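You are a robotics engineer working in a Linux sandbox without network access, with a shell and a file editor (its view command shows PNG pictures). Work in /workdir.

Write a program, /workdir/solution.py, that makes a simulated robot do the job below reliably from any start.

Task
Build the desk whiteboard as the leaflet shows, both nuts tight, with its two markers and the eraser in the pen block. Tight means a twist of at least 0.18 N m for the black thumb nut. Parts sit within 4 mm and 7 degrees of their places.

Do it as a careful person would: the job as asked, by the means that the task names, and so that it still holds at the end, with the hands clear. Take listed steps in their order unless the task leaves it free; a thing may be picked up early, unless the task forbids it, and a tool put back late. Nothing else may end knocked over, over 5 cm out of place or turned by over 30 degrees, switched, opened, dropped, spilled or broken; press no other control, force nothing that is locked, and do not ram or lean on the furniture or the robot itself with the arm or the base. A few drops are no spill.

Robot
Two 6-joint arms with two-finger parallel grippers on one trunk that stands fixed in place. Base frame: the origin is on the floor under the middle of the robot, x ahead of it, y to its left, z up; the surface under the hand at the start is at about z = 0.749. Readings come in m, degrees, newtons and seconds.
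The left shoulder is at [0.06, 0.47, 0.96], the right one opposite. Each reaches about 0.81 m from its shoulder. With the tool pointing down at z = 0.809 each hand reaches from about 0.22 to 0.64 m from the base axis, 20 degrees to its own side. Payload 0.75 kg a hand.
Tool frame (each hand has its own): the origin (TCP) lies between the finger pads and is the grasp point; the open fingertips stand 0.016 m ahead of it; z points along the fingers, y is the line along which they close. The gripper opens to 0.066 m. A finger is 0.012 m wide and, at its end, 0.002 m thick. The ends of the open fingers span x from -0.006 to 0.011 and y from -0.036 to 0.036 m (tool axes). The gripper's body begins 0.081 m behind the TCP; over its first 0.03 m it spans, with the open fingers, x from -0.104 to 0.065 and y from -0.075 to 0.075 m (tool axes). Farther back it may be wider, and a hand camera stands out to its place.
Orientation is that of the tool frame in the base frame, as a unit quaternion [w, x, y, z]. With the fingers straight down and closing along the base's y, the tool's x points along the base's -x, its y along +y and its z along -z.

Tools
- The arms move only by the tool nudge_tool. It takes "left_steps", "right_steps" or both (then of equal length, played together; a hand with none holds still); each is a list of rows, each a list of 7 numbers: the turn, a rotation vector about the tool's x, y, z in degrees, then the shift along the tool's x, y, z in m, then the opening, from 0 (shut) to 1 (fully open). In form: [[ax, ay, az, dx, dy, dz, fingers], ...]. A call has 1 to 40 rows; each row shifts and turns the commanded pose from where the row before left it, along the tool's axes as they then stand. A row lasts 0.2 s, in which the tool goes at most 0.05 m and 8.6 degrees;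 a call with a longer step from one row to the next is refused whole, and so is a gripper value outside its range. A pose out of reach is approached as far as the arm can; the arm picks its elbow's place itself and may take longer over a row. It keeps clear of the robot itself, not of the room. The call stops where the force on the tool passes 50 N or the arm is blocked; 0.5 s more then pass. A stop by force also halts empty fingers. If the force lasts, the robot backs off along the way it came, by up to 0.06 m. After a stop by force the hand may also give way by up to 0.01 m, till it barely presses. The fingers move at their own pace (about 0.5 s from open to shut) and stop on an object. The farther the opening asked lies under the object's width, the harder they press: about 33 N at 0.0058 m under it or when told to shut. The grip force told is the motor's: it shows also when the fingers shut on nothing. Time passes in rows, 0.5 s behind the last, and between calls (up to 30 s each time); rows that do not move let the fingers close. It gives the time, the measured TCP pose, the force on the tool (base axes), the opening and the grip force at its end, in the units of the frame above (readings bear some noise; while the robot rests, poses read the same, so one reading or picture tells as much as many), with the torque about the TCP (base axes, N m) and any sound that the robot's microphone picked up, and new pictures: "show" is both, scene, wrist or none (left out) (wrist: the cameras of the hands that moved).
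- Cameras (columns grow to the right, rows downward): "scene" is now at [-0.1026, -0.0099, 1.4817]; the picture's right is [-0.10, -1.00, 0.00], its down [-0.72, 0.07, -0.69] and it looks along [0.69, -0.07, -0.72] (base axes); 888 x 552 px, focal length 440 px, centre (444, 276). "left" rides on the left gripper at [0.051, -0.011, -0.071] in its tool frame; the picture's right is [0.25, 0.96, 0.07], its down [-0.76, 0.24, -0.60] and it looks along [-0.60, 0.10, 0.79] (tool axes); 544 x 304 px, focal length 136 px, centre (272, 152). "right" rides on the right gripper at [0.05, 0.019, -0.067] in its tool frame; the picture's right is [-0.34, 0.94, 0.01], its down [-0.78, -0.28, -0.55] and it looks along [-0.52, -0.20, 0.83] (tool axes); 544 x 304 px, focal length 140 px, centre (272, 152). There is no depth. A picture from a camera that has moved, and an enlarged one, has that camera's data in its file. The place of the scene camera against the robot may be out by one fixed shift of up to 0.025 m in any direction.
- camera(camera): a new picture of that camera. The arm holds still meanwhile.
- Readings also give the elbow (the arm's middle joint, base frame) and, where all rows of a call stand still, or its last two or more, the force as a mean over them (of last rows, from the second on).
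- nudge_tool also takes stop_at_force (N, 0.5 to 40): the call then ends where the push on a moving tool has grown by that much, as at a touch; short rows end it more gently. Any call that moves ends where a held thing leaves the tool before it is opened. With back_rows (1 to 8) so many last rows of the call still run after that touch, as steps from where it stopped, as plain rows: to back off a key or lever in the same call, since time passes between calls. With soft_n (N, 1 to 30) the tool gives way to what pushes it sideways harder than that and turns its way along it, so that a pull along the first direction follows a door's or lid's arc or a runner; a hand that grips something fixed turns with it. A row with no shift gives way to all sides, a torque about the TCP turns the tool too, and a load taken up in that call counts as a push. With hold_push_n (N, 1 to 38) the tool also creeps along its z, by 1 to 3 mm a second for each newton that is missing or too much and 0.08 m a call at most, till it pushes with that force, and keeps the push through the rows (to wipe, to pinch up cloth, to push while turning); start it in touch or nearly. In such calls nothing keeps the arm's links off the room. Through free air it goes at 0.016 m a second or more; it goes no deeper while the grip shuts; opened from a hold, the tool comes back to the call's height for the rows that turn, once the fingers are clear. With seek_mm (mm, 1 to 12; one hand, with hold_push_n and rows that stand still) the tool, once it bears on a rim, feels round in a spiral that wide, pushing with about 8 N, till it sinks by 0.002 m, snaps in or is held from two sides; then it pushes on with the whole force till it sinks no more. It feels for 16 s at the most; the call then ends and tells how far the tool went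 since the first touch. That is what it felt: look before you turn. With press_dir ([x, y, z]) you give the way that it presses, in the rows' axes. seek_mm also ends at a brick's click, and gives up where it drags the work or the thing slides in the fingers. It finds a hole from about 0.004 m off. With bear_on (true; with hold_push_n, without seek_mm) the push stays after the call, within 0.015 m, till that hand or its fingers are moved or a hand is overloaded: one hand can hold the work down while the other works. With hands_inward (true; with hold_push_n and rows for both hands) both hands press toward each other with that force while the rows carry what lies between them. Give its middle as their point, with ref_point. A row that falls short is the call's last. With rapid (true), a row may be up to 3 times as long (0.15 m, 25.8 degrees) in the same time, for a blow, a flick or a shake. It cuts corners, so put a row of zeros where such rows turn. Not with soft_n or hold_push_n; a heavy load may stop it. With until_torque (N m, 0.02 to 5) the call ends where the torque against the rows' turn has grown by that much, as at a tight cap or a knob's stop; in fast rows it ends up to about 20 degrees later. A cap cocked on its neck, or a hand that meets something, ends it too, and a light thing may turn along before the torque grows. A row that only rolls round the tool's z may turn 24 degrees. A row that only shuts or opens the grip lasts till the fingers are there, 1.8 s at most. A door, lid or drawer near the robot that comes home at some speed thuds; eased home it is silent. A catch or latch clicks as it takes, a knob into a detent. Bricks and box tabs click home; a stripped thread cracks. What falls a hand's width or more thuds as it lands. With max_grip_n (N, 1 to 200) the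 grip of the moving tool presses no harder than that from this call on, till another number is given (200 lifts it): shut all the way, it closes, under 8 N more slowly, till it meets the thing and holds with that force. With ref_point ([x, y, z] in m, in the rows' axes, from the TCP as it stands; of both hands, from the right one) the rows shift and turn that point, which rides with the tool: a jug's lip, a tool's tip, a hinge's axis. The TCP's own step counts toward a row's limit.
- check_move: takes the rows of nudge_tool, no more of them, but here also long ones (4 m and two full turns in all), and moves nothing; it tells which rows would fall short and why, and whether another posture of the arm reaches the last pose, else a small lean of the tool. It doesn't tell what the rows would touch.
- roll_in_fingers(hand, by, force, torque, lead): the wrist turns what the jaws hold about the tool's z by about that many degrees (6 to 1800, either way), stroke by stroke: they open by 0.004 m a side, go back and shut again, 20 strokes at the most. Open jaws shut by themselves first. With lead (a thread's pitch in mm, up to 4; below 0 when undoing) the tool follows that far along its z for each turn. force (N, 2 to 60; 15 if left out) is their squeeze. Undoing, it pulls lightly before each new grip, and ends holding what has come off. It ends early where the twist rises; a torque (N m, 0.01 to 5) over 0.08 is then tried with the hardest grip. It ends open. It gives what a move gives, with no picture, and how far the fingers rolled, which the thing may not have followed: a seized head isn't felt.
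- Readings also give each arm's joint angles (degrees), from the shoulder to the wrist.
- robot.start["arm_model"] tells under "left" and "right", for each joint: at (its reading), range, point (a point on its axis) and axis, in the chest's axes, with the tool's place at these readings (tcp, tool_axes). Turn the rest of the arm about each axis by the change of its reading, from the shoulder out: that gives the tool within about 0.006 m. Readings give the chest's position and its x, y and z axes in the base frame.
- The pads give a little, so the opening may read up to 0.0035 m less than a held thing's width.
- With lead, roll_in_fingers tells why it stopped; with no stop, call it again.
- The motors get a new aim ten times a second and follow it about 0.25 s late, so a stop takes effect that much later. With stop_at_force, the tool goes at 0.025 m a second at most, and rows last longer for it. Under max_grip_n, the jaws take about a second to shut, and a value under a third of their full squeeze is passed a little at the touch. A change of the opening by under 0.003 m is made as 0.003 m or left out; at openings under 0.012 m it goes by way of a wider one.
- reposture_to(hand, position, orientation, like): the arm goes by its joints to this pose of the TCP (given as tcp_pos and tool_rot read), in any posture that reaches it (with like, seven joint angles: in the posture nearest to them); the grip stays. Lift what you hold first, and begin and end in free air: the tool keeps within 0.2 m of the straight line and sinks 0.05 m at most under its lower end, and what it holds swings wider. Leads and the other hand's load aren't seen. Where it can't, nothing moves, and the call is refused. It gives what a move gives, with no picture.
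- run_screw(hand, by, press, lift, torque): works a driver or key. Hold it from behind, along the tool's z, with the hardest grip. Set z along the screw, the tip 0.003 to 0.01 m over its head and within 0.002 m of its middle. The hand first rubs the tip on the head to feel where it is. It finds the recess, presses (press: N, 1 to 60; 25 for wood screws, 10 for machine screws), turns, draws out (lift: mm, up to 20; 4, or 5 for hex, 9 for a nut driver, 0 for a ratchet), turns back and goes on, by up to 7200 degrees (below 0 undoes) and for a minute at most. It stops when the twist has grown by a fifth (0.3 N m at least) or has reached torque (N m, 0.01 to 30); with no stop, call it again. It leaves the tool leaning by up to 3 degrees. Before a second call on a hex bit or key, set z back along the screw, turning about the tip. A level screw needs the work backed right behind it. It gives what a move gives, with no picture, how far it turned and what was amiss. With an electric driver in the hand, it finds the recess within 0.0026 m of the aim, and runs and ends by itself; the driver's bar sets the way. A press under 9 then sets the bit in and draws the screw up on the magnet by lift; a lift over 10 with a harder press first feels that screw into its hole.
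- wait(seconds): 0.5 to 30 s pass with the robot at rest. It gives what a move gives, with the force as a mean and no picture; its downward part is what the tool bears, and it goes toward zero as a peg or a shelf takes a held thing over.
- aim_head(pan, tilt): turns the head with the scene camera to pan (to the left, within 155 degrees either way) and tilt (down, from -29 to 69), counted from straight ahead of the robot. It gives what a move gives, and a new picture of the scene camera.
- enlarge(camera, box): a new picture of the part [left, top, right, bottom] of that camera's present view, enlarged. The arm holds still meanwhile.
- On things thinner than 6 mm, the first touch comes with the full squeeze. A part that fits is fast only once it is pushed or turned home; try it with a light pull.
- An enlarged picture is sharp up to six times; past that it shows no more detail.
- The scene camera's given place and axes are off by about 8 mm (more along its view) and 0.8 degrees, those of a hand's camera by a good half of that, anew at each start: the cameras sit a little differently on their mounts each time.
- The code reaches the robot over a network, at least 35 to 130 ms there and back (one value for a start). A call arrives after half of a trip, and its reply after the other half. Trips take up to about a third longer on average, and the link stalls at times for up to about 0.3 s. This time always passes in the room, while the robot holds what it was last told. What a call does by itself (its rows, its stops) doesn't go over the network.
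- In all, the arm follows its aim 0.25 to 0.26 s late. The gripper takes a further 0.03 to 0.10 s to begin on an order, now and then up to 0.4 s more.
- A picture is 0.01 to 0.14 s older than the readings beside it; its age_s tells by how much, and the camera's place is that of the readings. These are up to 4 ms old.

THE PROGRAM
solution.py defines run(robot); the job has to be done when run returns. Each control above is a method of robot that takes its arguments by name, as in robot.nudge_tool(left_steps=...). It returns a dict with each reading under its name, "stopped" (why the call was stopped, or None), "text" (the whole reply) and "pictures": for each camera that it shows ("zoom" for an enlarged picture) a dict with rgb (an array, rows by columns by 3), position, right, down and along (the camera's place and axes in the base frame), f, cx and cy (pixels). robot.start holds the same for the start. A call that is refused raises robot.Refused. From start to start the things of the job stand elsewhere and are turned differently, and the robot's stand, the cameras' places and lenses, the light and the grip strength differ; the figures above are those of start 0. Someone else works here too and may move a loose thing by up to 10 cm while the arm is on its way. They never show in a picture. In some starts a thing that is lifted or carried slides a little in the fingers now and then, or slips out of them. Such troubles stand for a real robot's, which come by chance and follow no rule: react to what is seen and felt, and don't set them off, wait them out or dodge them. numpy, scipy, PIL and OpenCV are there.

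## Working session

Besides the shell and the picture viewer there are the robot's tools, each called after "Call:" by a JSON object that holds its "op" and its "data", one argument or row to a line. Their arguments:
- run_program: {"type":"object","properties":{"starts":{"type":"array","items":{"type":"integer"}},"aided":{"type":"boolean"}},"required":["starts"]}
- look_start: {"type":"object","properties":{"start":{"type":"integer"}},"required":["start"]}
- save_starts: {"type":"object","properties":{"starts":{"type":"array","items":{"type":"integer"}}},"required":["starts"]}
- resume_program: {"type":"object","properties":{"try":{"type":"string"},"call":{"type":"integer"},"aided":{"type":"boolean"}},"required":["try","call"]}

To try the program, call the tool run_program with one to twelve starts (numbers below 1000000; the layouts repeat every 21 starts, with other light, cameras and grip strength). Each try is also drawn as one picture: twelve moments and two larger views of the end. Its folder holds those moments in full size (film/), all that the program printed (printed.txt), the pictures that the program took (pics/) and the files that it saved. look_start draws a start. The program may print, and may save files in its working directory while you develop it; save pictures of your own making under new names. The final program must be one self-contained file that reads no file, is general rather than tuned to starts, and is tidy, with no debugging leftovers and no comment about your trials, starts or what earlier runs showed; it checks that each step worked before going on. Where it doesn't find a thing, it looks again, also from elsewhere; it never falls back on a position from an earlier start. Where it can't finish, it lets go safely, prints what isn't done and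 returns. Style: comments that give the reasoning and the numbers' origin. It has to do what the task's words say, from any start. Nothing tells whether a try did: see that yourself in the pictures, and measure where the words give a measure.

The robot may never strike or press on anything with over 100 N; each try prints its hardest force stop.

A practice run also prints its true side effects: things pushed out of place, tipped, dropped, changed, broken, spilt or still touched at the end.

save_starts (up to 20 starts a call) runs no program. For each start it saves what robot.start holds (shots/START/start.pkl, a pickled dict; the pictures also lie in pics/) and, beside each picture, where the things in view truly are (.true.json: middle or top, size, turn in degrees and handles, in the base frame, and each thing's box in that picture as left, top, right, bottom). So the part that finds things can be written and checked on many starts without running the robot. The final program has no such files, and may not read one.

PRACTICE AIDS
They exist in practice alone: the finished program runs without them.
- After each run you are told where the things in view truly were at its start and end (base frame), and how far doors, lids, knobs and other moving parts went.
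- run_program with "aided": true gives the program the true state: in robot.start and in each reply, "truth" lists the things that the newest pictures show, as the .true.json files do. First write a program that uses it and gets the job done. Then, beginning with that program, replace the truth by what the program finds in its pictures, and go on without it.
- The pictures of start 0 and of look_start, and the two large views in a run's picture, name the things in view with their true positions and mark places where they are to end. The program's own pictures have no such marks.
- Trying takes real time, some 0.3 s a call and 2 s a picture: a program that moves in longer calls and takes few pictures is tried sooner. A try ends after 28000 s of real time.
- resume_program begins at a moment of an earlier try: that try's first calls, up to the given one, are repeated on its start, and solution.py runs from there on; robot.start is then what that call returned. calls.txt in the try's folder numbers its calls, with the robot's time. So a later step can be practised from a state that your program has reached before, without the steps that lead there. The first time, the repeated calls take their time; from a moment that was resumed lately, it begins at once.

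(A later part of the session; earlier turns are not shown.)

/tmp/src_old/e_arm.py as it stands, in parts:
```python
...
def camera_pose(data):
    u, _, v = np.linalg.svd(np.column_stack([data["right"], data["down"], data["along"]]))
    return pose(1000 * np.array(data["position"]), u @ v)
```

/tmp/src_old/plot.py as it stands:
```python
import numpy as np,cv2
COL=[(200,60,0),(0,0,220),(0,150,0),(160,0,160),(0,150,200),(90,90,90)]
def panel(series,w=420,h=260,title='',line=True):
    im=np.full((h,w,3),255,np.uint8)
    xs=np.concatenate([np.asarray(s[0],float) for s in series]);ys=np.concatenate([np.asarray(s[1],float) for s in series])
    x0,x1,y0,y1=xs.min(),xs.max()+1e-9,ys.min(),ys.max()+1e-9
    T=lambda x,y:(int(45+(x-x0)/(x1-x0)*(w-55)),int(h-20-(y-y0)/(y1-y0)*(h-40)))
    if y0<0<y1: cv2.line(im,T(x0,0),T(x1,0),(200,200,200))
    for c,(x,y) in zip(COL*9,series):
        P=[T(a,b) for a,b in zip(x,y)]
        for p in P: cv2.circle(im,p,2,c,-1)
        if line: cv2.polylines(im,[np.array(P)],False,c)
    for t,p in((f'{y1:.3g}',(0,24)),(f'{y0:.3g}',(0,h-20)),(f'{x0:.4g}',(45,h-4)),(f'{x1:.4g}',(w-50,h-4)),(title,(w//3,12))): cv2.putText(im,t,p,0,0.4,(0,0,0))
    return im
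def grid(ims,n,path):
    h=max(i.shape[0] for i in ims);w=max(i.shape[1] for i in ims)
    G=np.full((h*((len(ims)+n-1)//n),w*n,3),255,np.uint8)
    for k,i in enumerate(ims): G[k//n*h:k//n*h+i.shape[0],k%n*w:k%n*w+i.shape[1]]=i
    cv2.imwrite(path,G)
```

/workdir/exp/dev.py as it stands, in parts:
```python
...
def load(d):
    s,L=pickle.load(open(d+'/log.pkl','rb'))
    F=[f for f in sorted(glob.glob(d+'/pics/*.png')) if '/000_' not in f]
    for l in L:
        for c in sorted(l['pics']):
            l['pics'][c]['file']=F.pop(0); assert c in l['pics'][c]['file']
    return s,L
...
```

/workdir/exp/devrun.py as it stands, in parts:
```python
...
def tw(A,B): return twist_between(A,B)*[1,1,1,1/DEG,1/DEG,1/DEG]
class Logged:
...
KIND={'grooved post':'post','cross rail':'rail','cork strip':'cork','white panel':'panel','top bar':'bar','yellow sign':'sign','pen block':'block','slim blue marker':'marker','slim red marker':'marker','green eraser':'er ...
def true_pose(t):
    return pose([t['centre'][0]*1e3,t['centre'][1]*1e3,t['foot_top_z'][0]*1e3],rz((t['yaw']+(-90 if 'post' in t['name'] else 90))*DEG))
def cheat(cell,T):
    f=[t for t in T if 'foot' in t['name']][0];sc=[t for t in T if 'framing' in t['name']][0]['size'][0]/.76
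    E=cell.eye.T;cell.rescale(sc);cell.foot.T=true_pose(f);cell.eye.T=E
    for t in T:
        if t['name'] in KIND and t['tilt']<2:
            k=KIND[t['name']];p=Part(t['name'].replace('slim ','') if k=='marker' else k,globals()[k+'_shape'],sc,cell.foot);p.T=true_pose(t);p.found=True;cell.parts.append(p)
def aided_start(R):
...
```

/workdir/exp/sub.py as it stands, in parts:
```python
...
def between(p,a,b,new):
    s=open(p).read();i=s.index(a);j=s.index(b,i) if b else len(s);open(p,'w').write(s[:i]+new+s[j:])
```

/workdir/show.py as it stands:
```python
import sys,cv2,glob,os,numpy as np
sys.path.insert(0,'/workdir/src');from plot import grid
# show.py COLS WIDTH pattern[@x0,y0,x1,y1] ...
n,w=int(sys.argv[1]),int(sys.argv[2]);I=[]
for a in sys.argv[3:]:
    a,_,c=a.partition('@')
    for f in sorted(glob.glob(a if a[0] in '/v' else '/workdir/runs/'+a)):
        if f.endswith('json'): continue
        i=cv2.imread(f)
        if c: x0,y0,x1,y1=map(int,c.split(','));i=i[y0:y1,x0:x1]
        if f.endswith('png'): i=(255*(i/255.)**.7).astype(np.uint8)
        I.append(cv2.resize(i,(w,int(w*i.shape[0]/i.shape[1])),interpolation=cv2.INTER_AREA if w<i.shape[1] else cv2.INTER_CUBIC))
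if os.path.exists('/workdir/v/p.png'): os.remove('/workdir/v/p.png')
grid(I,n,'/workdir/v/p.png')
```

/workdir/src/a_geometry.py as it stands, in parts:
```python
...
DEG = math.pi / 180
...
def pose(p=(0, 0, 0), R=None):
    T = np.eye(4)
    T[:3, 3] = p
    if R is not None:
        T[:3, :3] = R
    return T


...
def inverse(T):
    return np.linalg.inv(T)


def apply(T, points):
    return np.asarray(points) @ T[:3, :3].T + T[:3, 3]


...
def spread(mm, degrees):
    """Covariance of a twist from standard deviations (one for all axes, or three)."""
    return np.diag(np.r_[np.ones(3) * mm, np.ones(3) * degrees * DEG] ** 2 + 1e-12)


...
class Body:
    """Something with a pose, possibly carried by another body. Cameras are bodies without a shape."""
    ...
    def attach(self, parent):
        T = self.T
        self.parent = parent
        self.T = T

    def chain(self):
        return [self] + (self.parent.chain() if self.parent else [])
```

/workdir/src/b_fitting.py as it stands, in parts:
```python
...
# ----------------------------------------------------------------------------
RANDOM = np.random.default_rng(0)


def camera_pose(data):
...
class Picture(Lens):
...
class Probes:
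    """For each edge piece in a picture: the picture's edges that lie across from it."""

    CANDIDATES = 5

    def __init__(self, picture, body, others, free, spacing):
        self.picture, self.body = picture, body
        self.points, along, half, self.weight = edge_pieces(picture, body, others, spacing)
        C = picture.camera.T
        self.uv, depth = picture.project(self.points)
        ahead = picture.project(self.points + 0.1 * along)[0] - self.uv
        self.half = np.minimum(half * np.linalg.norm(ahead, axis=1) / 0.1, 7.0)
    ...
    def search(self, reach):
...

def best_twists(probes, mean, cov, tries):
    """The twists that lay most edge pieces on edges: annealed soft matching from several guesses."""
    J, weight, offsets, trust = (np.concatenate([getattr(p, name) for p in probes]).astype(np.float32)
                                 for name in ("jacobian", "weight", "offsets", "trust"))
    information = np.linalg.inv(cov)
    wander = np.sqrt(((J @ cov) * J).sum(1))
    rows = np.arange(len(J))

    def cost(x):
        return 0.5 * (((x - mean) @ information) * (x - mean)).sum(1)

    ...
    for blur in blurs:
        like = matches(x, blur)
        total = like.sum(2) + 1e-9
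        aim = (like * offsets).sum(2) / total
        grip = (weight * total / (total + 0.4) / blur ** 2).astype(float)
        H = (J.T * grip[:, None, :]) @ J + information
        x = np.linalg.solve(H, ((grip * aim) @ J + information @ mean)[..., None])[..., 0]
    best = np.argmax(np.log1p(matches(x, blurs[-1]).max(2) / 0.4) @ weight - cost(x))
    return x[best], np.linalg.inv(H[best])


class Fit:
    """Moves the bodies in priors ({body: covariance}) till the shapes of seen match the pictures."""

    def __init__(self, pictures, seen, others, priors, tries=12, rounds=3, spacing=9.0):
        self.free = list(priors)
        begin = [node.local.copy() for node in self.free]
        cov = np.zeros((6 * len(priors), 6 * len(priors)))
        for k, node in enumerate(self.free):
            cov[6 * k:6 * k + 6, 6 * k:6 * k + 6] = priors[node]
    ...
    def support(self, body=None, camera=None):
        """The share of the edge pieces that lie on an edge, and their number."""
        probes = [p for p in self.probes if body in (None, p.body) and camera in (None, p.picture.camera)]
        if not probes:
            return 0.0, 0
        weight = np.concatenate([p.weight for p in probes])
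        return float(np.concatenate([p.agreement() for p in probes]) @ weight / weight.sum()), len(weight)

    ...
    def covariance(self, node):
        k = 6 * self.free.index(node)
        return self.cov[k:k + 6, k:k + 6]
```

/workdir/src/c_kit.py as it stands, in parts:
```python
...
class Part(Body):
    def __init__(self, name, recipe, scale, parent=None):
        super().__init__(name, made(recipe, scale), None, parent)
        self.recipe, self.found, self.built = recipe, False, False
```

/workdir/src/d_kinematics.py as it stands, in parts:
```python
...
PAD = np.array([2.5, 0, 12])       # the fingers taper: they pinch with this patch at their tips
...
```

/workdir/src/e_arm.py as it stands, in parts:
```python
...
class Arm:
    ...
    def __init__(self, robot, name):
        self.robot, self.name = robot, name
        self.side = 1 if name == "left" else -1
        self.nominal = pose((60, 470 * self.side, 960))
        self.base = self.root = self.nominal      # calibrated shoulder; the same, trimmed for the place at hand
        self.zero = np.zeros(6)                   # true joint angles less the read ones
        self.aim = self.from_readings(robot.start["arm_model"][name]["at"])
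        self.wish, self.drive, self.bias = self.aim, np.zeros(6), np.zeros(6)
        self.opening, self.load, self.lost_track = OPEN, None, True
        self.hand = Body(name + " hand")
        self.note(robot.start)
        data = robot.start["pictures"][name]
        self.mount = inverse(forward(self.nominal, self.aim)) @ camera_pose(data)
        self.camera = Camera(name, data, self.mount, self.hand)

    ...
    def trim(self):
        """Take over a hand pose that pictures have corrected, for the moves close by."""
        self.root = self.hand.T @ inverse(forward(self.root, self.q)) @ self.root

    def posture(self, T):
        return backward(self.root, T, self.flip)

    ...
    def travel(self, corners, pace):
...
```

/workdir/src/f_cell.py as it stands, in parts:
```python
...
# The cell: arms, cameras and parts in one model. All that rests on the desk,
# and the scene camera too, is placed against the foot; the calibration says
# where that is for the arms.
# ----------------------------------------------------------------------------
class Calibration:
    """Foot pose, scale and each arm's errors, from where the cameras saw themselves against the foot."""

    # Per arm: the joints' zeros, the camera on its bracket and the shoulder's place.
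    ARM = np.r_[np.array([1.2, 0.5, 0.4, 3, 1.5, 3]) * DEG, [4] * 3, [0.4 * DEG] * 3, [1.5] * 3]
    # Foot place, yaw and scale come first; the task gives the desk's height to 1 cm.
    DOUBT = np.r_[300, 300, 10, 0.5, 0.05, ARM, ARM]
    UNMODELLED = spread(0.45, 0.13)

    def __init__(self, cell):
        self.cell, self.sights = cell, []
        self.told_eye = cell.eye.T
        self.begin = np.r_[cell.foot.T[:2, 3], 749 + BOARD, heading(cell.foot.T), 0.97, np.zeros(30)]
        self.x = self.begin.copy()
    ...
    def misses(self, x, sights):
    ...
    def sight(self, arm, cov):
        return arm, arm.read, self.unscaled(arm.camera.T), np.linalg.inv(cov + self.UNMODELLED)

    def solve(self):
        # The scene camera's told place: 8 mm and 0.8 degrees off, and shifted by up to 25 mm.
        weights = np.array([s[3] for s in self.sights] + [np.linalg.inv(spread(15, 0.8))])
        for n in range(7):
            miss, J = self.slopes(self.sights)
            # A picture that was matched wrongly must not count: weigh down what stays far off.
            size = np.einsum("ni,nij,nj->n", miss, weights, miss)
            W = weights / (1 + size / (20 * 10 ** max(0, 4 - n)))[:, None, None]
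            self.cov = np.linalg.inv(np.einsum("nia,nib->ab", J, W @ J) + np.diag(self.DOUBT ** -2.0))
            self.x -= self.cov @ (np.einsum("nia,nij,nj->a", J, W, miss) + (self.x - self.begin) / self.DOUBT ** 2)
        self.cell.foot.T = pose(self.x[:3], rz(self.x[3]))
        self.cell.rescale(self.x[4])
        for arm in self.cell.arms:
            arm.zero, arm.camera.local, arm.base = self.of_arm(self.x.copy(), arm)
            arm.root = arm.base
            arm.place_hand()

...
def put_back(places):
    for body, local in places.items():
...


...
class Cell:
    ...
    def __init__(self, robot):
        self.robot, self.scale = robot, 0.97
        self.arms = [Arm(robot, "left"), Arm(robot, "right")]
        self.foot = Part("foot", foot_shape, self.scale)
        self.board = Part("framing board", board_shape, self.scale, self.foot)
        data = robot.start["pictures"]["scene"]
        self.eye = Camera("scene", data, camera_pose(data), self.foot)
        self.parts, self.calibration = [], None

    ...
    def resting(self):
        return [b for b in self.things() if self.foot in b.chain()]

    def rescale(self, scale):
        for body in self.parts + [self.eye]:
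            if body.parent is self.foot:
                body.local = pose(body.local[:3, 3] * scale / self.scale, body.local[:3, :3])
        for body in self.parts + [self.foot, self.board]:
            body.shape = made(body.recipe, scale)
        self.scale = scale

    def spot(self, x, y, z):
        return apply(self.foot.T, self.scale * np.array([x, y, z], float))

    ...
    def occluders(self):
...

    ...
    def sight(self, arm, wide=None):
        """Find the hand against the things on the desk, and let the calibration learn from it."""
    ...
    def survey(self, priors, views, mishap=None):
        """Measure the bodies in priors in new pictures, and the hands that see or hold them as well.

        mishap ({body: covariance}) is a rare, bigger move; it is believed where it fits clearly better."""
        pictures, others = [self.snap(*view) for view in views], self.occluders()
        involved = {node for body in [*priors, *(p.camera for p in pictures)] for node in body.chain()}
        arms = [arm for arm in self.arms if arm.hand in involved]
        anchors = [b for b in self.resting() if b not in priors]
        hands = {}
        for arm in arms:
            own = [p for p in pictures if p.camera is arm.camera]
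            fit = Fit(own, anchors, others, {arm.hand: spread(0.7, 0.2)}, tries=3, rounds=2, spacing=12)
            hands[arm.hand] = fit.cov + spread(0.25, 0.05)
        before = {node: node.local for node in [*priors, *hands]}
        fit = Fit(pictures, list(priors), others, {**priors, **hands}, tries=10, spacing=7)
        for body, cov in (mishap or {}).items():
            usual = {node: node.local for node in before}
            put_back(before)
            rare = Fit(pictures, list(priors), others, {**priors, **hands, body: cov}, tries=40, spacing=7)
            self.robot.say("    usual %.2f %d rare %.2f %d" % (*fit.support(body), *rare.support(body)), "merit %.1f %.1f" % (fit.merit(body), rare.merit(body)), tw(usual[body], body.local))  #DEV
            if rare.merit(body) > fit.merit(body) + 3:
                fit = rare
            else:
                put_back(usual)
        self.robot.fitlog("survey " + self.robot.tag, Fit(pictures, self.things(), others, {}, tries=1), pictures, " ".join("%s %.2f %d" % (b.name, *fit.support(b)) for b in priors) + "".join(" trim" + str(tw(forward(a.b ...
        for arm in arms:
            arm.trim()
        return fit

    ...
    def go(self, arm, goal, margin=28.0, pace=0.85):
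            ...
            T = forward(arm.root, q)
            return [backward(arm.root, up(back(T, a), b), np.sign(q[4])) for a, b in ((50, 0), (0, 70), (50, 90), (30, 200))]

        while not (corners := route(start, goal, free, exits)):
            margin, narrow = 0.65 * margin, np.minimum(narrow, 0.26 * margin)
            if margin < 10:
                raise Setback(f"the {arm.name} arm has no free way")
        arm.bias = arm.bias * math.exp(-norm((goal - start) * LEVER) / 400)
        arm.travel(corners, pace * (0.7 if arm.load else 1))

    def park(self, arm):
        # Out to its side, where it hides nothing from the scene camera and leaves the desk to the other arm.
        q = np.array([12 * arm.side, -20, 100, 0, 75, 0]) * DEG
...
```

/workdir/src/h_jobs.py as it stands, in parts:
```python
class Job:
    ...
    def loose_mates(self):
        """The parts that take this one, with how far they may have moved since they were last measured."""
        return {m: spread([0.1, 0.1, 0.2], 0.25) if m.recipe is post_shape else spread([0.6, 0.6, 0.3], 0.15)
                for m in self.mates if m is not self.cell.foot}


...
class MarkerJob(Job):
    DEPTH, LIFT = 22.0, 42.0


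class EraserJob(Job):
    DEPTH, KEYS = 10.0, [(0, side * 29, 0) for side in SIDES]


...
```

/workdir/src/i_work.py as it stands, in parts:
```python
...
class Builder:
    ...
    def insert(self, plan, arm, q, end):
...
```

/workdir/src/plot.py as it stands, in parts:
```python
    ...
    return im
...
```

```bash
cd /workdir && cp src/b_fitting.py /tmp/b_old.py && python3 - <<'E'
import sys;sys.path.insert(0,'exp');from sub import *
between('src/b_fitting.py','def best_twists','class Fit:','''def matched_twists(J, weight, offsets, trust, mean, cov, teams, members=64, steps=260):
    """One good guess from each of several particle filters that match edge pieces one after another.

    Each match narrows down where the next piece can lie, so this copes with many bodies at once."""
    n = len(mean)
    x = np.tile(mean.astype(np.float32), (teams, members, 1))
    P = np.tile(cov.astype(np.float32), (teams, members, 1, 1))
    share, team = np.full((teams, members), 1 / members), np.arange(teams)[:, None]
    order = np.argsort(RANDOM.random((len(J), teams)) / (weight * trust.max(1) + 1e-6)[:, None], axis=0)
    for i in np.vstack([order, order])[:steps]:
        PJ = (P.reshape(teams, -1, n) @ J[i, :, None]).reshape(teams, members, n)
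        doubt = np.abs(PJ @ J[i, :, None]) + 1
        miss = offsets[i, None] - x @ J[i, :, None]
        odds = np.cumsum(trust[i, None] * np.exp(-0.5 * np.minimum(miss ** 2 / doubt, 40)) / np.sqrt(doubt), axis=2)
        total = odds[..., -1] + STRAY
        pick = (odds < (RANDOM.random(total.shape) * total)[..., None]).sum(2, keepdims=True)
        gain = PJ / doubt * (pick < miss.shape[2])
        x += gain * np.take_along_axis(miss, pick % miss.shape[2], 2)
        P -= gain[..., None] * PJ[..., None, :]
        share *= total ** weight[i, None]
        share /= share.sum(1, keepdims=True)
        if (share ** 2).sum(1).max() > 3 / members:
            ticks = (np.arange(members) + RANDOM.random()) / members
            heirs = (np.cumsum(share, axis=1)[:, None, :-1] < ticks[:, None]).sum(2)
            x, P, share = x[team, heirs], P[team, heirs], np.full_like(share, 1 / members)
    return x[team[:, 0], share.argmax(1)]


def best_twists(probes, mean, cov, tries):
    """The twists that lay most edge pieces on edges: annealed soft matching from several guesses."""
    J, weight, offsets, trust = (np.concatenate([getattr(p, name) for p in probes]).astype(np.float32)
                                 for name in ("jacobian", "weight", "offsets", "trust"))
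    information = np.linalg.inv(cov)

    def matches(x, blur):
        miss = offsets - (x.astype(np.float32) @ J.T)[:, :, None]
        return trust * np.exp(-0.5 * np.minimum((miss / blur) ** 2, 40))

    x = np.zeros((1, len(mean)))
    if tries > 1:
        x = np.vstack([x, matched_twists(J, weight, offsets, trust, mean, cov, tries)])
    for blur in (1.6, 1.3, 1.0, 0.8, 0.8):
        like = matches(x, blur)
        total = like.sum(2) + 1e-9
        aim = (like * offsets).sum(2) / total
        grip = (weight * total / (total + STRAY) / blur ** 2).astype(float)
        H = (J.T * grip[:, None, :]) @ J + information
        x = np.linalg.solve(H, ((grip * aim) @ J + information @ mean)[..., None])[..., 0]
    score = np.log1p(matches(x, 0.8).max(2) / STRAY) @ weight - 0.5 * (((x - mean) @ information) * (x - mean)).sum(1)
    globals().get("SCORES", []).append(score)  #DEV
    return x[score.argmax()], np.linalg.inv(H[score.argmax()])


''')
sub('src/b_fitting.py','RANDOM = np.random.default_rng(0)\n','RANDOM = np.random.default_rng(0)\nSTRAY = 0.4        # the odds that an edge piece does not show, against those of a perfect match\n')
sub('src/b_fitting.py','CANDIDATES = 5','CANDIDATES = 7')
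E
cat > exp/cases.py <<'E'
exec(open('/workdir/exp/dev.py').read());exec(open('/workdir/exp/devrun.py').read())
class Quiet:
    tag=''
    def say(s,*a): pass
    def fitlog(s,*a): pass
def case(path):
    class U(pickle.Unpickler):
        def persistent_load(_,n): return Quiet() if n=='robot' else globals()[n]
    cell,priors,pics,mishap,truth=U(open(path,'rb')).load()
    return cell,priors,[Picture(dict(p,rgb=cv2.imread(p['file'])[...,::-1]),c) for c,p in pics],mishap,truth
E
cat > exp/opt1.py <<'E'
exec(open('/workdir/exp/cases.py').read())
s=open('/tmp/b_old.py').read();s=s[s.index('def best_twists'):s.index('class Fit')].replace('def best_twists','def old_twists').replace('    return x[best], np.linalg.inv(H[best])','    return (np.log1p(matches(x, blurs[-1]).max(2) / 0.4) @ weight - cost(x))[best]');exec(s)
SCORES=[];rows=[]
for f in sorted(glob.glob('/workdir/data/cases/*hover*.pkl')+glob.glob('/workdir/data/cases/017*.pkl')):
    cell,priors,pics,mishap,truth=case(f);others=cell.occluders()
    pr={b:(spread([.2,.2,.2],.7) if b.name=='post' and b.parent is cell.foot else c) for b,c in priors.items()};pr.update(mishap or {})
    for a in cell.arms:
        if a.load: pr[a.hand]=spread(1,.25)
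    free=list(pr);import scipy.linalg;cov=scipy.linalg.block_diag(*pr.values())
    P=[p for p in (Probes(p,b,others,free,7) for p in pics for b in priors) if len(p.uv)]
    for p in P: p.search(2.5*np.sqrt(((p.jacobian@cov)*p.jacobian).sum(1)).max())
    t=time.time();o=[old_twists(P,np.zeros(len(cov)),cov,40) for _ in range(2)];t1=time.time();SCORES.clear()
    for _ in range(2): best_twists(P,np.zeros(len(cov)),cov,6)
    t2=time.time();top=max(max(o),np.max(SCORES))
    print(os.path.basename(f)[4:-4],sum(len(p.uv) for p in P),'top %.0f'%top,'old',np.rint(top-o).astype(int),'new',*[np.rint(top-s).astype(int) for s in SCORES],'%.2f %.2f'%((t1-t)/2,(t2-t1)/2))
E
OMP_NUM_THREADS=1 python3 exp/opt1.py
```

```text
start16_0088_hover_post 268 top 191 old [0 0] new [27  6 36 25  0  0  0] [27 31  0  0  0 10  0] 0.03 0.04
start16_0115_hover_post 324 top 192 old [1 1] new [1 4 1 2 0 2 4] [1 0 0 0 1 1 1] 0.03 0.04
start16_0161_hover_rail 473 top 300 old [1 1] new [ 7  2 14 10 15  3  9] [ 7 28  4  7  3  0 11] 0.05 0.07
start16_0220_hover_cork 697 top 477 old [0 0] new [103  54  53  81  27  79  22] [103  41  51  31  62   0  63] 0.07 0.07
start1_0088_hover_post 84 top 59 old [0 0] new [1 0 2 2 1 2 1] [1 0 1 2 3 3 1] 0.01 0.03
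start1_0130_hover_post 41 top 31 old [0 0] new [0 0 0 0 0 0 0] [0 0 0 0 0 0 0] 0.00 0.01
start1_0175_hover_rail 503 top 348 old [2 2] new [ 3  9  1  5 18 15  9] [ 3  0  9  5  2 14  6] 0.05 0.07
start1_0233_hover_cork 633 top 397 old [0 1] new [58 28 48 37 14 11 21] [58  4 19  3  5 53 10] 0.06 0.07
start1_0289_hover_rail 546 top 371 old [8 1] new [ 3 24 17 13  1  0 10] [ 3 20 11 18 17 21 26] 0.05 0.07
start1_0338_hover_panel 642 top 415 old [4 0] new [66 12 14  4  7 38 11] [66 69 42 25  4 14  4] 0.06 0.07
start5_0086_hover_post 204 top 152 old [0 0] new [0 0 0 0 0 0 0] [0 0 0 0 0 0 0] 0.02 0.04
start5_0130_hover_post 52 top 32 old [0 0] new [0 4 2 0 1 1 0] [0 4 1 1 0 1 1] 0.01 0.02
start5_0172_hover_rail 546 top 392 old [9 9] new [11  8 26  0 17 25  9] [11 30  9 15 10 32 13] 0.05 0.07
start8_0086_hover_post 241 top 165 old [1 1] new [1 0 0 0 1 0 0] [1 0 0 1 0 2 0] 0.02 0.04
start8_0132_hover_post 41 top 28 old [0 0] new [0 0 0 0 0 0 0] [0 0 0 0 0 0 0] 0.00 0.01
start8_0178_hover_rail 656 top 433 old [5 5] new [19  5 27  8 74  9 18] [19 10  7  7  0  8  7] 0.06 0.07
start8_0212_hover_cork 638 top 435 old [0 0] new [79 24  0 11 24  0  0] [79  0 18  0  0 23 22] 0.06 0.07
start8_0264_hover_rail 651 top 411 old [0 0] new [ 7  0 10 23  1  2 15] [ 7 22 19 28 21 26  1] 0.06 0.07
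start8_0293_hover_panel 683 top 473 old [0 0] new [82 10 31  0 62  0 29] [82 17 28 16 10 37 16] 0.06 0.07
start8_0327_hover_bar 551 top 415 old [ 0 17] new [28 17  0 28 17  0  0] [28 44 67 47 39 28 40] 0.05 0.07
start8_0357_hover_sign 486 top 296 old [1 0] new [7 7 7 0 8 6 6] [7 5 6 1 6 7 1] 0.04 0.06
start8_0402_hover_block 558 top 413 old [0 0] new [187   0   0   0   0   0   0] [187   0   0   0   0   0   0] 0.05 0.04
start8_0439_hover_eraser 534 top 413 old [15 15] new [24  0  6  7  0  0  0] [24 13  0  0  0  0  1] 0.04 0.05
start8_0467_hover_bluemarker 260 top 177 old [0 0] new [0 1 0 2 6 1 1] [0 1 0 0 2 1 2] 0.02 0.06
start8_0499_hover_redmarker 102 top 83 old [0 0] new [0 0 0 0 0 0 0] [0 2 0 0 0 0 0] 0.01 0.04
start8_0518_take_nut 89 top 65 old [0 0] new [0 0 0 0 0 0 0] [0 0 0 0 0 0 0] 0.01 0.02
start8_0524_held_nut 51 top 34 old [0 0] new [0 0 0 0 0 0 0] [0 0 0 0 0 0 0] 0.01 0.02
start8_0527_held_nut 171 top 98 old [1 2] new [20  2  1  1 12  7  5] [20  4  6  0  3  7  8] 0.01 0.05
start8_0531_held_nut 150 top 86 old [0 0] new [22  1  3 14 19  3 21] [22  0 16 20  1 15  1] 0.01 0.06
```

```bash
cd /workdir && cp src/b_fitting.py /tmp/b_pf.py && python3 - <<'E'
import sys;sys.path.insert(0,'exp');from sub import *
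between('src/b_fitting.py','def matched_twists','class Fit:','''def best_twists(probes, mean, cov, tries):
    """The twists that lay most edge pieces on edges: annealed soft matching from several guesses."""
    J, weight, offsets, trust = (np.concatenate([getattr(p, name) for p in probes]).astype(np.float32)
                                 for name in ("jacobian", "weight", "offsets", "trust"))
    information, root = np.linalg.inv(cov), np.linalg.cholesky(cov)
    wander = np.sqrt(((J @ cov) * J).sum(1)).astype(np.float32)
    fine = np.full(len(J), 0.8, np.float32)

    def matches(moves, blur):
        return trust.T * np.exp(-0.5 * np.minimum(((offsets.T - moves[:, None]) / blur) ** 2, 40))

    def settled(x, blurs):
        for blur in blurs:
            like = matches(x.astype(np.float32) @ J.T, blur)
            total = like.sum(1) + 1e-9
            aim = (like * offsets.T).sum(1) / total
            grip = (weight * total / (total + STRAY) / blur ** 2).astype(float)
            H = (J.T * grip[:, None, :]) @ J + information
            x = np.linalg.solve(H, ((grip * aim) @ J + information @ mean)[..., None])[..., 0]
        score = np.log1p(matches(x.astype(np.float32) @ J.T, fine).max(1) / STRAY) @ weight
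        score = score - 0.5 * (((x - mean) @ information) * (x - mean)).sum(1)
        return score.max(), x[score.argmax()], H[score.argmax()]

    def most_promising(guesses, blur, count):
        table = np.log1p(matches(np.arange(-80, 81, dtype=np.float32)[:, None], blur).max(1) / STRAY)
        few = np.arange(0, len(J), 1 + len(J) // 700)
        cells = np.clip(np.rint(guesses @ J[few].T).astype(int) + 80, 0, 160)
        return guesses[np.argsort(-(table[cells, few] @ weight[few]))[:count]]

    best = settled(np.zeros((1, len(mean))), [fine * k for k in (1.9, 1.25, 1)])
    for again in range(4 if tries > 1 else 0):
        guesses = mean + RANDOM.normal(size=((10 if again else 100) * tries, len(mean))) @ root.T
        if again:
            # Several bodies are seldom all guessed right at once: keep some as they are, and try the others anew.
            kept = np.repeat(RANDOM.random((len(guesses), len(mean) // 6)) < 0.5, 6, axis=1)
            guesses = np.where(kept, best[1], guesses)[~kept.all(1)]
        coarse = np.clip((0.3, 0.15, 0.08, 0.15)[again] * wander, 1.2, 9)
        blurs = [np.maximum(coarse * k, 0.9) for k in (1.3, 1, 1, 0.7, 0.7, 0.5, 0.35, 0.25, 0.15)] + [fine] * 2
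        best = max(best, settled(most_promising(guesses, coarse, tries), blurs), key=lambda found: found[0])
    globals().get("SCORES", []).append(best[0])  #DEV
    return best[1], np.linalg.inv(best[2])


''')
sub('exp/opt1.py',"cov,6)","cov,24)")
sub('exp/opt1.py',"'new',*[np.rint(top-s).astype(int) for s in SCORES]","'new',np.rint(top-np.array(SCORES)).astype(int)")
sub('exp/opt1.py',"for _ in range(2): best","for _ in range(4): best")
sub('exp/opt1.py',"    print(os","    if top-min(min(o),min(SCORES))>1.5: print(os")
E
OMP_NUM_THREADS=1 python3 exp/opt1.py
```

```text
start1_0175_hover_rail 503 top 349 old [0 2] new [0 0 0 0] 0.05 0.19
start1_0233_hover_cork 633 top 398 old [ 3 11] new [4 0 0 0] 0.06 0.22
start1_0289_hover_rail 546 top 372 old [2 4] new [0 0 0 0] 0.05 0.20
start1_0338_hover_panel 642 top 417 old [0 1] new [0 0 5 0] 0.07 0.23
start5_0172_hover_rail 546 top 390 old [7 6] new [0 5 5 2] 0.06 0.21
start8_0357_hover_sign 486 top 296 old [1 3] new [1 0 0 6] 0.04 0.17
start8_0439_hover_eraser 534 top 413 old [15  1] new [ 0  0 13  0] 0.05 0.19
```

```bash
cd /workdir && python3 - <<'E'
import sys;sys.path.insert(0,'exp');from sub import *
f='src/f_cell.py'
s=open(f).read()
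s=s.replace('''and the scene camera too, is placed against the foot; the calibration says
# where that is for the arms.''','''and the scene camera too, is placed against the framing board (its frame is
# that of the foot at its place); the calibration says where that is for the arms.''')
s=s.replace('"""Foot pose, scale','"""Board pose, scale').replace('against the foot."""','against the board."""').replace('# Foot place,','# Board place,')
s=s.replace('cell.foot.T','cell.board.T').replace('self.foot.T','self.board.T').replace('self.foot in b.chain()','self.board in b.chain()')
s=s.replace('''        self.foot = Part("foot", foot_shape, self.scale)
        self.board = Part("framing board", board_shape, self.scale, self.foot)
''','''        self.board = Part("framing board", board_shape, self.scale)
        self.foot = Part("foot", foot_shape, self.scale, self.board)
''').replace('camera_pose(data), self.foot)','camera_pose(data), self.board)')
s=s.replace('''self.parts + [self.eye]:
            if body.parent is self.foot:''','''self.parts + [self.eye]:
            if self.board in body.chain():''')
s=s.replace('''        anchors = [b for b in self.resting() if b not in priors]
''','''        anchors = [b for b in self.resting() if not b.sways and not set(b.chain()) & set(priors)]
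''').replace('{arm.hand: spread(0.7, 0.2)}, tries=3, rounds=2','{arm.hand: arm.doubt}, tries=5, rounds=2')
s=s.replace('''        arm.travel(corners, pace * (0.7 if arm.load else 1))
''','''        arm.travel(corners, pace * (0.7 if arm.load else 1))
        if self.calibration:
            arm.doubt = 3 * self.calibration.doubt(arm) + spread(0.5, 0.1)
''').replace('tries=40, spacing=7','tries=24, spacing=7')
open(f,'w').write(s)
sub('src/e_arm.py','''@ self.root

''','''@ self.root
        self.doubt = spread(0.6, 0.15)

''')
sub('src/e_arm.py','''        self.hand = Body(name + " hand")
''','''        self.hand, self.doubt = Body(name + " hand"), spread(10, 4)
''')
sub('src/c_kit.py','self.recipe, self.found, self.built = recipe, False, False','self.recipe, self.found, self.built, self.sways = recipe, False, False, False')
sub('src/h_jobs.py','DEPTH, LIFT = 22.0, 42.0','DEPTH, LIFT = 24.0, 42.0')
sub('src/h_jobs.py','DEPTH, KEYS = 10.0,','DEPTH, KEYS = 12.0,')
sub('src/h_jobs.py','spread([0.1, 0.1, 0.2], 0.25) if m.recipe is post_shape else spread([0.6, 0.6, 0.3], 0.15)','spread(0.2, [0.6, 0.6, 1]) if m.recipe is post_shape else spread([1 + m.sways] * 2 + [0.3], 0.3)')
f='exp/devrun.py'
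sub(f,'cell.foot.T=true_pose(f)','cell.board.T=true_pose(f)');sub(f,'sc,cell.foot)','sc,cell.board)')
open(f,'a').write('''def upgrade(c):
    if c.board.parent is c.foot:
        T=c.foot.T;c.board.parent=None;c.board.local=T;c.foot.parent=c.board;c.foot.local=np.eye(4);c.eye.attach(c.board)
        for p in c.parts+[c.foot,c.board]:
            p.sways=p.built and p.name in('post','rail','cork','panel','bar','sign')
            if p.parent is c.foot and not p.built: p.attach(c.board)
        for a in c.arms: a.doubt=3*c.calibration.doubt(a)+spread(.5,.1)
''')
E
cat > exp/opt2.py <<'E'
# python3 exp/opt2.py PATTERN [draw]: redo surveys, 3 seeds
exec(open('/workdir/exp/cases.py').read())
for f in sorted(glob.glob('/workdir/data/cases/*%s*.pkl'%sys.argv[1])):
  out=[]
  for seed in range(3):
    cell,priors,pics,mishap,truth=case(f);upgrade(cell);it=iter(pics);cell.snap=lambda *a:next(it)
    for b in priors:
        if b.built: priors[b]=spread(0.2, [0.6, 0.6, 1]) if b.name=='post' else spread([1 + b.sways] * 2 + [0.3], 0.3)
    if len(sys.argv)>2 and not seed:
        os.makedirs('/tmp/pb/fit',exist_ok=True);os.chdir('/tmp/pb');Q=cell.robot;Q.base=0;Q.log=[];Q.fitlog=lambda *a:Logged.fitlog(Q,*a)
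    fit=cell.survey(priors,[(p.camera,) for p in pics],mishap);part=list(priors)[0]
    ends=lambda b:apply(b.T,[[0,0,b.shape.high[2]*b.built]]*2 if b.name=='post' else [[0,b.shape.high[1],0],[0,b.shape.low[1],0]])
    out.append(np.vstack([ends(b) for b in priors]))
  T=[t for t in truth if KIND.get(t['name'])==part.name.split()[-1]];e=min((part.middle-np.array(t['centre'])*1e3 for t in T),key=norm,default=0)
  print(os.path.basename(f)[4:-4],'spread %.1f'%np.ptp(out,axis=0).max(),'vs truth',np.round(e,1),' '.join('%.2f/%d'%fit.support(b) for b in priors))
E
OMP_NUM_THREADS=1 python3 exp/opt2.py hover
```

```text
start16_0088_hover_post spread 0.0 vs truth [ 0.5 -0.6 -0.4] 0.81/262
start16_0115_hover_post spread 0.0 vs truth [ 0.5 -0.7 -0.4] 0.73/321
start16_0161_hover_rail spread 0.1 vs truth [-1.4 -1.7  0.5] 0.75/261 0.78/188 0.55/25
start16_0220_hover_cork spread 0.5 vs truth [ 0.7 -0.7 -0.9] 0.82/324 0.71/181 0.77/191
start1_0088_hover_post spread 0.0 vs truth [ 5.2 -6.6  0.5] 0.84/85
start1_0130_hover_post spread 0.0 vs truth [ 2.4 -8.   1.1] 0.93/41
start1_0175_hover_rail spread 0.1 vs truth [ 5.8 -7.1 -0.3] 0.79/277 0.76/210 0.73/15
start1_0233_hover_cork spread 2.4 vs truth [ 1.9  0.2 -0.5] 0.65/293 0.64/153 0.78/187
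start1_0289_hover_rail spread 0.0 vs truth [ 5.1 -7.6 -0.1] 0.75/306 0.80/174 0.73/67
start1_0338_hover_panel spread 0.0 vs truth [ 1.  -6.3  3.5] 0.82/304 0.75/168 0.81/166
start5_0086_hover_post spread 0.0 vs truth [1.8 1.2 1.1] 0.91/203
start5_0130_hover_post spread 0.2 vs truth [2.2 1.8 0.9] 0.79/52
start5_0172_hover_rail spread 0.1 vs truth [ 3.   1.4 -1.6] 0.71/273 0.85/188 0.71/94
start8_0086_hover_post spread 0.0 vs truth [ 1.5 -2.3  0.1] 0.82/240
start8_0132_hover_post spread 0.0 vs truth [ 0.1 -2.  -0.6] 0.96/45
start8_0178_hover_rail spread 1.1 vs truth [ 1.8 -3.1 -1.4] 0.63/287 0.74/185 0.82/185
start8_0212_hover_cork spread 0.0 vs truth [ 0.7 -2.9 -0.6] 0.86/262 0.74/185 0.82/184
start8_0264_hover_rail spread 0.0 vs truth [ 2.  -2.5 -1.7] 0.62/284 0.73/184 0.81/183
start8_0293_hover_panel spread 0.0 vs truth [-0.1 -2.4  0.5] 0.85/234 0.75/279 0.85/182
start8_0327_hover_bar spread 0.0 vs truth [ 0.7 -2.1  0.1] 0.88/321 0.81/125 0.83/111
start8_0357_hover_sign spread 0.0 vs truth [ 1.1 -2.6  0.9] 0.77/143 0.90/345
start8_0402_hover_block spread 0.0 vs truth [ 0.6 -1.8  1. ] 0.83/562
start8_0439_hover_eraser spread 0.0 vs truth [-0.  -1.8 -0.5] 0.86/190 0.79/272
start8_0467_hover_bluemarker spread 0.0 vs truth [ 1.  -1.7 -0.5] 0.79/39 0.76/222
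start8_0499_hover_redmarker spread 0.1 vs truth [ 0.9 -2.5 -1. ] 0.89/41 0.80/61
```

```bash
cd /workdir && python3 - <<'E'
import sys;sys.path.insert(0,'exp');from sub import *
sub('exp/opt2.py',"e=min((part.middle-np.array(t['centre'])*1e3 for t in T),key=norm,default=0)","F=true_pose([t for t in json.load(open('/workdir/shots/%s/pics/000_scene.true.json'%f.split('start')[1].split('_')[0]))['things'] if 'foot' in t['name']][0]);e=min((apply(inverse(cell.board.T),part.middle)-apply(inverse(F),np.array(t['centre'])*1e3) for t in T),key=norm,default=0)")
E
ls shots/1/pics; head -c 600 shots/1/pics/*scene.true.json
```

```text
000_left.json
000_left.png
000_left.true.json
000_right.json
000_right.png
000_right.true.json
000_scene.json
000_scene.png
000_scene.true.json
{"time_s": 0.0, "things": [{"name": "grooved post", "centre": [0.583, 0.321, 0.854], "size": [0.017, 0.017, 0.205], "yaw": 177.0, "tilt": 0, "foot_top_z": [0.751, 0.957], "box": [363, 234, 381, 287]}, {"name": "grooved post", "centre": [0.533, 0.315, 0.854], "size": [0.017, 0.017, 0.205], "yaw": 179.0, "tilt": 0, "foot_top_z": [0.751, 0.957], "box": [361, 241, 377, 294]}, {"name": "cross rail", "centre": [0.525, 0.256, 0.767], "size": [0.218, 0.013, 0.013], "yaw": 1.0, "tilt": 0, "foot_top_z": [0.761, 0.774], "box": [381, 271, 403, 330]}, {"name": "cork strip", "centre": [0.502, -0.267, 0.768]
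```

```bash
cd /workdir && OMP_NUM_THREADS=1 python3 exp/opt2.py 'start1_*hover'; OMP_NUM_THREADS=1 python3 exp/opt2.py 'start1_*near';rm -rf /tmp/pb/fit; OMP_NUM_THREADS=1 python3 exp/opt2.py 'start1_0233' d; python3 show.py 1 1400 '/tmp/pb/fit/*'
```

```text
start1_0088_hover_post spread 0.0 vs truth [-0.9  0.4 -0.1] 0.84/85
start1_0130_hover_post spread 0.0 vs truth [ 0.  -1.   0.5] 0.93/41
start1_0175_hover_rail spread 2.1 vs truth [ 1.6 -0.1 -0.9] 0.79/277 0.76/210 0.73/15
start1_0233_hover_cork spread 10.0 vs truth [-1.   8.1  0.9] 0.67/296 0.63/153 0.78/187
start1_0289_hover_rail spread 0.0 vs truth [ 0.8 -0.5 -0.7] 0.75/306 0.80/174 0.73/67
start1_0338_hover_panel spread 0.0 vs truth [-3.4  0.8  2.9] 0.82/304 0.75/168 0.81/166
start1_0091_near_post spread 0.0 vs truth [-0.7  0.4 -0. ] 0.87/84
start1_0133_near_post spread 0.0 vs truth [ 0.  -0.   0.1] 0.89/49
start1_0180_near_rail spread 0.1 vs truth [ 1.3 -0.4 -1.4] 0.77/299 0.75/249 0.83/58
start1_0238_near_cork spread 0.0 vs truth [ 1.   0.1 -0.4] 0.80/283 0.76/258 0.73/196
start1_0294_near_rail spread 0.0 vs truth [ 0.2 -0.2 -0.2] 0.75/364 0.81/179 0.72/168
start1_0342_near_panel spread 0.0 vs truth [-1.3  0.4  1.2] 0.88/301 0.76/171 0.80/152
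start1_0233_hover_cork spread 0.1 vs truth [-1.   8.1  0.9] 0.67/296 0.63/153 0.78/187
```

View /workdir/v/p.png

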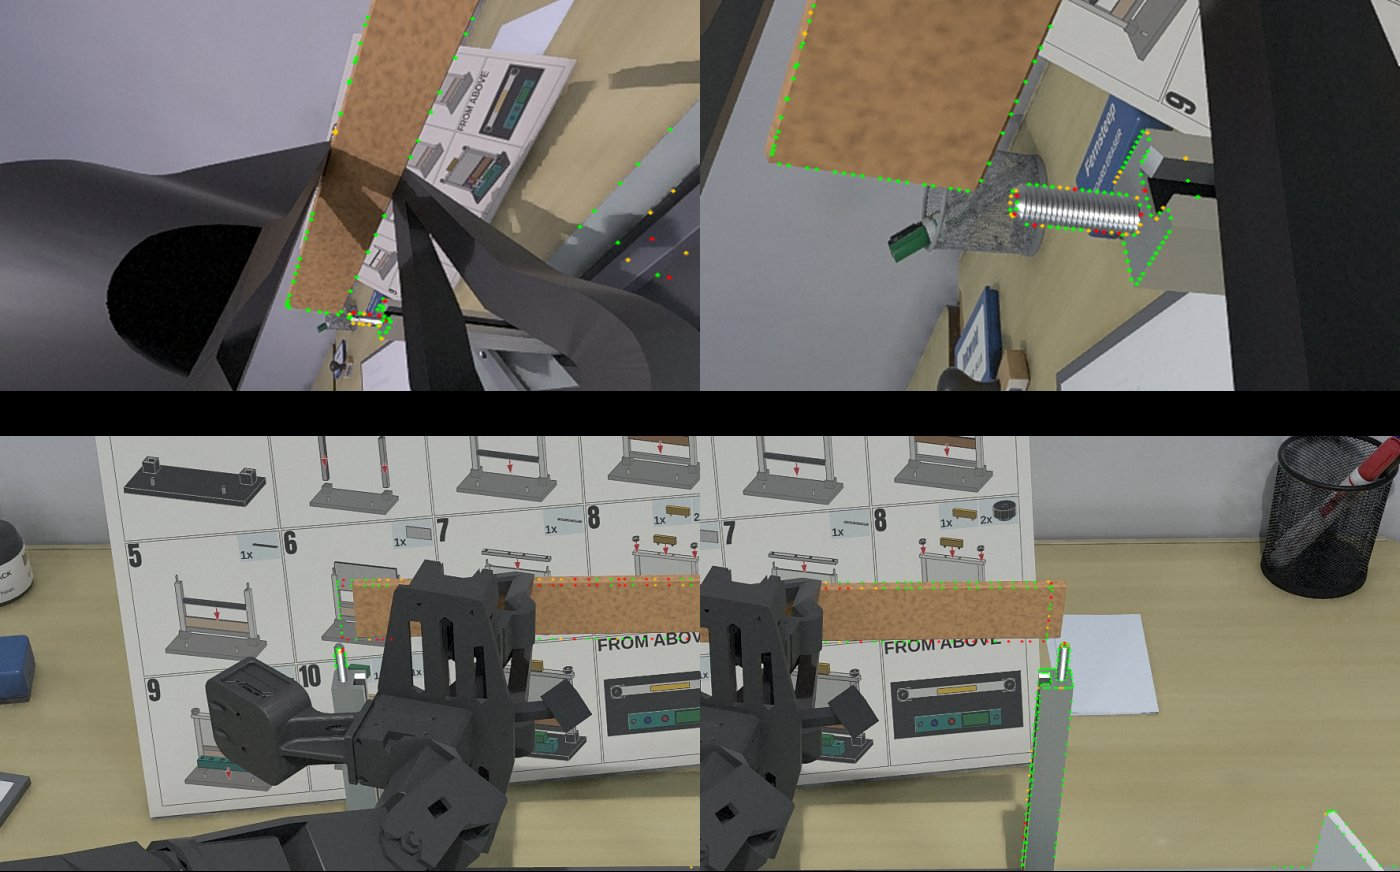

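```bash
cd /workdir && cat > /tmp/t.py <<'E'
exec(open('/workdir/exp/cases.py').read())
for n in ('0175','0233','0289','0338'):
    cell,priors,pics,mishap,truth=case(glob.glob('/workdir/data/cases/*start1_%s*.pkl'%n)[0]);upgrade(cell)
    arm=[a for a in cell.arms if a.load][0];H=arm.hand.T;part=arm.load;L=part.local
    print(n,arm.name,'q',np.rint(arm.q/DEG),'doubt',np.sqrt(np.diag(arm.doubt))*[1,1,1,57,57,57])
    for b in priors:
        if b.built: priors[b]=spread(0.2, [0.6, 0.6, 1])
    before={b:b.local for b in [*priors,arm.hand]}
    for k in (1,4,4):
        put_back(before)
        f=Fit(pics,list(priors)+[b for b in cell.resting() if not b.sways],cell.occluders(),{**priors,**mishap,arm.hand:k*arm.doubt},tries=24,spacing=7)
        print(' ',k,tw(H,arm.hand.T),'slid',tw(pose(PAD),part.local@inverse(L)@pose(PAD)),'%.2f %d'%f.support(part))
E
OMP_NUM_THREADS=1 python3 /tmp/t.py
```

```text
0175 right q [  49.   43.   76. -123.   45.   43.] doubt [1.28 1.14 1.27 0.3  0.28 0.3 ]
  1 [-0.01 -0.43 -0.5   0.17 -0.03 -0.16] slid [ 0.12  0.43  1.08 -3.45 -0.55  0.77] 0.80 278
  4 [-0.57 -0.49 -0.8   0.87 -0.31  0.23] slid [ 0.41  0.26  1.47 -2.17 -0.78  0.41] 0.77 280
  4 [-0.56 -0.49 -0.8   0.87 -0.31  0.24] slid [ 0.41  0.26  1.47 -2.18 -0.78  0.41] 0.77 280
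0233 left q [-50.  47.  68. 121.  39. 142.] doubt [1.18 1.2  1.21 0.28 0.28 0.31]
  1 [ 1.61  0.85 -1.24  0.74 -0.03 -0.05] slid [ 4.97  0.06  0.52 -0.88 -2.1   0.56] 0.65 294
  4 [ 0.58  1.87 -2.06  0.91 -0.42 -0.92] slid [ 5.43 -0.05  2.41 -0.81 -3.7   0.5 ] 0.70 291
  4 [ 0.59  1.8  -2.04  0.92 -0.41 -0.91] slid [ 5.36 -0.05  2.39 -0.82 -3.66  0.5 ] 0.71 292
0289 right q [  47.   40.   83. -128.   45. -132.] doubt [1.26 1.18 1.38 0.3  0.28 0.32]
  1 [-0.14  1.85  0.13 -0.26  0.03 -0.05] slid [-0.35 -0.75  0.24  5.12 -0.19  1.1 ] 0.75 307
  4 [-0.51  2.36  0.08 -0.37 -0.07 -0.16] slid [-0.88 -0.74  0.51  5.11 -0.21  1.12] 0.75 305
  4 [-0.51  2.36  0.08 -0.37 -0.07 -0.16] slid [-0.88 -0.74  0.51  5.11 -0.21  1.12] 0.75 305
0338 left q [-21.  61.  25. -89.  71.  86.] doubt [1.17 1.32 1.43 0.28 0.32 0.3 ]
  1 [ 3.94  2.34  0.76  0.03 -0.45  0.21] slid [-1.16  0.74 -6.03  0.26 -0.31  1.43] 0.82 304
  4 [ 6.45  7.97  1.01  0.25 -1.46  0.26] slid [ 0.01  0.13  0.1  -0.03 -0.34  0.15] 0.90 303
  4 [ 6.45  7.97  1.01  0.25 -1.46  0.26] slid [ 0.01  0.13  0.1  -0.03 -0.34  0.15] 0.90 303
```

```bash
cd /workdir && cat > exp/cal5.py <<'E'
exec(open('/workdir/exp/cases.py').read())
for run in ('016_start1','016_start5','016_start8','016_start16'):
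    S=[]
    for f in sorted(glob.glob('/workdir/data/cases/%s_*.pkl'%run)):
        if 'seated' in f: continue
        cell,priors,pics,mishap,truth=case(f);upgrade(cell)
        arms=[a for a in cell.arms if any(p.camera is a.camera for p in pics)]
        for b in priors:
            if b.built: priors[b]=spread(0.2, [0.6, 0.6, 1]) if b.name=='post' else spread(1,.3)
        fit=Fit(pics,list(priors)+[b for b in cell.resting() if not b.sways and b not in priors],cell.occluders(),{**priors,**(mishap or {}),**{a.hand:spread(3,.8) for a in arms}},tries=24,spacing=9)
        for a in arms:
            s=cell.calibration.sight(a,4*fit.covariance(a.hand));S.append((a.side,*s[1:],os.path.basename(f)[len(run)+1:-4],fit.support(camera=a.camera),a.drive.copy()))
    pickle.dump(S,open('/workdir/data/sights_%s.pkl'%run,'wb'))
E
time OMP_NUM_THREADS=1 python3 exp/cal5.py
cat > exp/cal6.py <<'E'
exec(open('/workdir/exp/cases.py').read())
for run in sys.argv[1:]:
    cell=case(sorted(glob.glob('/workdir/data/cases/%s_*.pkl'%run))[0])[0];upgrade(cell);C=cell.calibration
    F=true_pose([t for t in json.load(open('/workdir/shots/%s/pics/000_scene.true.json'%run.split('start')[1]))['things'] if 'foot' in t['name']][0])
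    S=[(cell.arms[s[0]<0],)+s[1:] for s in pickle.load(open('/workdir/data/sights_%s.pkl'%run,'rb'))]
    def chi(S):
        m=C.misses(C.x,S)[:-1];return m*[1,1,1,57,57,57],np.einsum('ni,nij,nj->n',m,np.array([s[3] for s in S]),m)
    def rep(): print(run,'board',tw(F,cell.board.T),'scale %.4f'%cell.scale,*[a.zero/DEG for a in cell.arms],'tour chi',np.rint(chi(C.sights[:20])[1]).astype(int))
    rep();m0,c0=chi(S);C.sights+=[s[:4] for s in S];C.solve();rep();m1,c1=chi(S)
    for s,a,b,c,d in zip(S,m0,c0,m1,c1):
        if b>25 or d>20: print('  %-20s'%s[4],s[0].name[0],np.rint(s[1]/DEG).astype(int),'%.2f'%s[5][0],np.round(a,1),int(b),int(d))
E
OMP_NUM_THREADS=1 python3 exp/cal6.py 016_start1 016_start5 016_start8 016_start16
```

```text
016_start1 board [ 4.28 -6.46  0.62  0.    0.   -0.93] scale 0.9417 [-1.41 -0.02 -0.19  1.85 -2.99  2.58] [-0.67  0.36 -0.74 -0.5   1.87  0.48] tour chi [3 2 1 2 6 3 5 4 3 1 1 1 1 2 1 0 1 1 3 2]
016_start1 board [ 4.3  -6.13  0.55  0.    0.   -0.92] scale 0.9406 [-1.34 -0.01 -0.22  1.78 -3.    2.67] [-0.62  0.47 -0.82 -0.55  1.87  0.49] tour chi [2 3 1 3 6 8 5 3 6 1 1 2 1 1 1 1 2 2 4 3]
  0158_held_rail       l [-33  20  62 -44  95  23] 0.60 [-3.6  0.9 -2.  -0.2 -0.6  0. ] 53 48
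  0233_hover_cork      l [-49  47  68 120  42 139] 0.73 [ 4.  -1.4 -0.4 -0.   0.9  0.3] 32 28
  0338_hover_panel     l [-19  61  26 -91  74  83] 0.98 [-6.7 -7.7 -1.7 -0.5  1.3 -0.1] 125 103
  0342_near_panel      l [-20  62  29 -92  73  85] 0.87 [-3.8 -4.6 -0.5 -0.7  0.9  0.6] 46 34
016_start5 board [ 2.06  1.27 -0.11  0.    0.    0.55] scale 0.9913 [-0.16  0.07 -0.09  1.31  0.18  1.98] [ 1.53 -0.05  0.11 -3.87 -1.51 -2.72] tour chi [6 2 2 2 1 2 3 3 1 3 2 0 2 1 3 1 5 1 2 1]
016_start5 board [2.29 1.19 0.44 0.   0.   0.57] scale 0.9922 [-0.17  0.06 -0.1   1.33  0.16  1.94] [ 1.49 -0.14  0.13 -3.84 -1.5  -2.79] tour chi [8 2 3 2 2 2 3 4 2 4 2 0 2 1 4 2 5 1 2 2]
  0172_hover_rail      r [  49   37   87 -122   52 -130] 0.88 [ 3.1  4.8 -0.4  0.7  0.6  0.6] 113 89
016_start8 board [ 0.7  -2.09  0.02  0.    0.   -0.08] scale 0.9980 [-0.18 -0.03 -0.31 -0.52 -0.65  3.62] [-0.39 -0.    0.03  0.2   0.27  0.68] tour chi [2 1 2 1 1 1 1 2 3 2 0 1 1 1 1 2 1 3 2 1]
016_start8 board [ 0.77 -2.13 -0.15  0.    0.   -0.03] scale 0.9987 [-0.16  0.15 -0.43 -0.57 -0.66  3.63] [-0.37  0.1  -0.02  0.19  0.27  0.62] tour chi [3 1 4 1 1 1 2 6 2 2 0 1 0 1 1 2 1 5 4 2]
  0463_held_bluemarker l [-21  21 110 -50  67 -60] 0.81 [ 0.7  0.7 -2.1 -0.4  1.   0.3] 22 26
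016_start16 board [ 0.34 -0.11 -1.14  0.    0.    0.43] scale 0.9469 [ 0.97  0.01  0.03 -2.52  0.19  2.12] [ 0.06  0.41 -0.12 -0.47 -0.16 -2.26] tour chi [2 2 4 2 1 0 2 5 3 2 3 7 2 7 5 1 1 2 3 1]
016_start16 board [ 0.21 -0.46 -0.9   0.    0.    0.44] scale 0.9461 [ 0.95  0.05 -0.03 -2.55  0.2   2.15] [ 0.07  0.3  -0.05 -0.45 -0.17 -2.26] tour chi [ 2  3  5  2  1  1  3  5  3  1  2 13  3  8  3  2  2  2  2  4]
real	1m3.854s
user	1m3.049s
sys	0m0.567s
```

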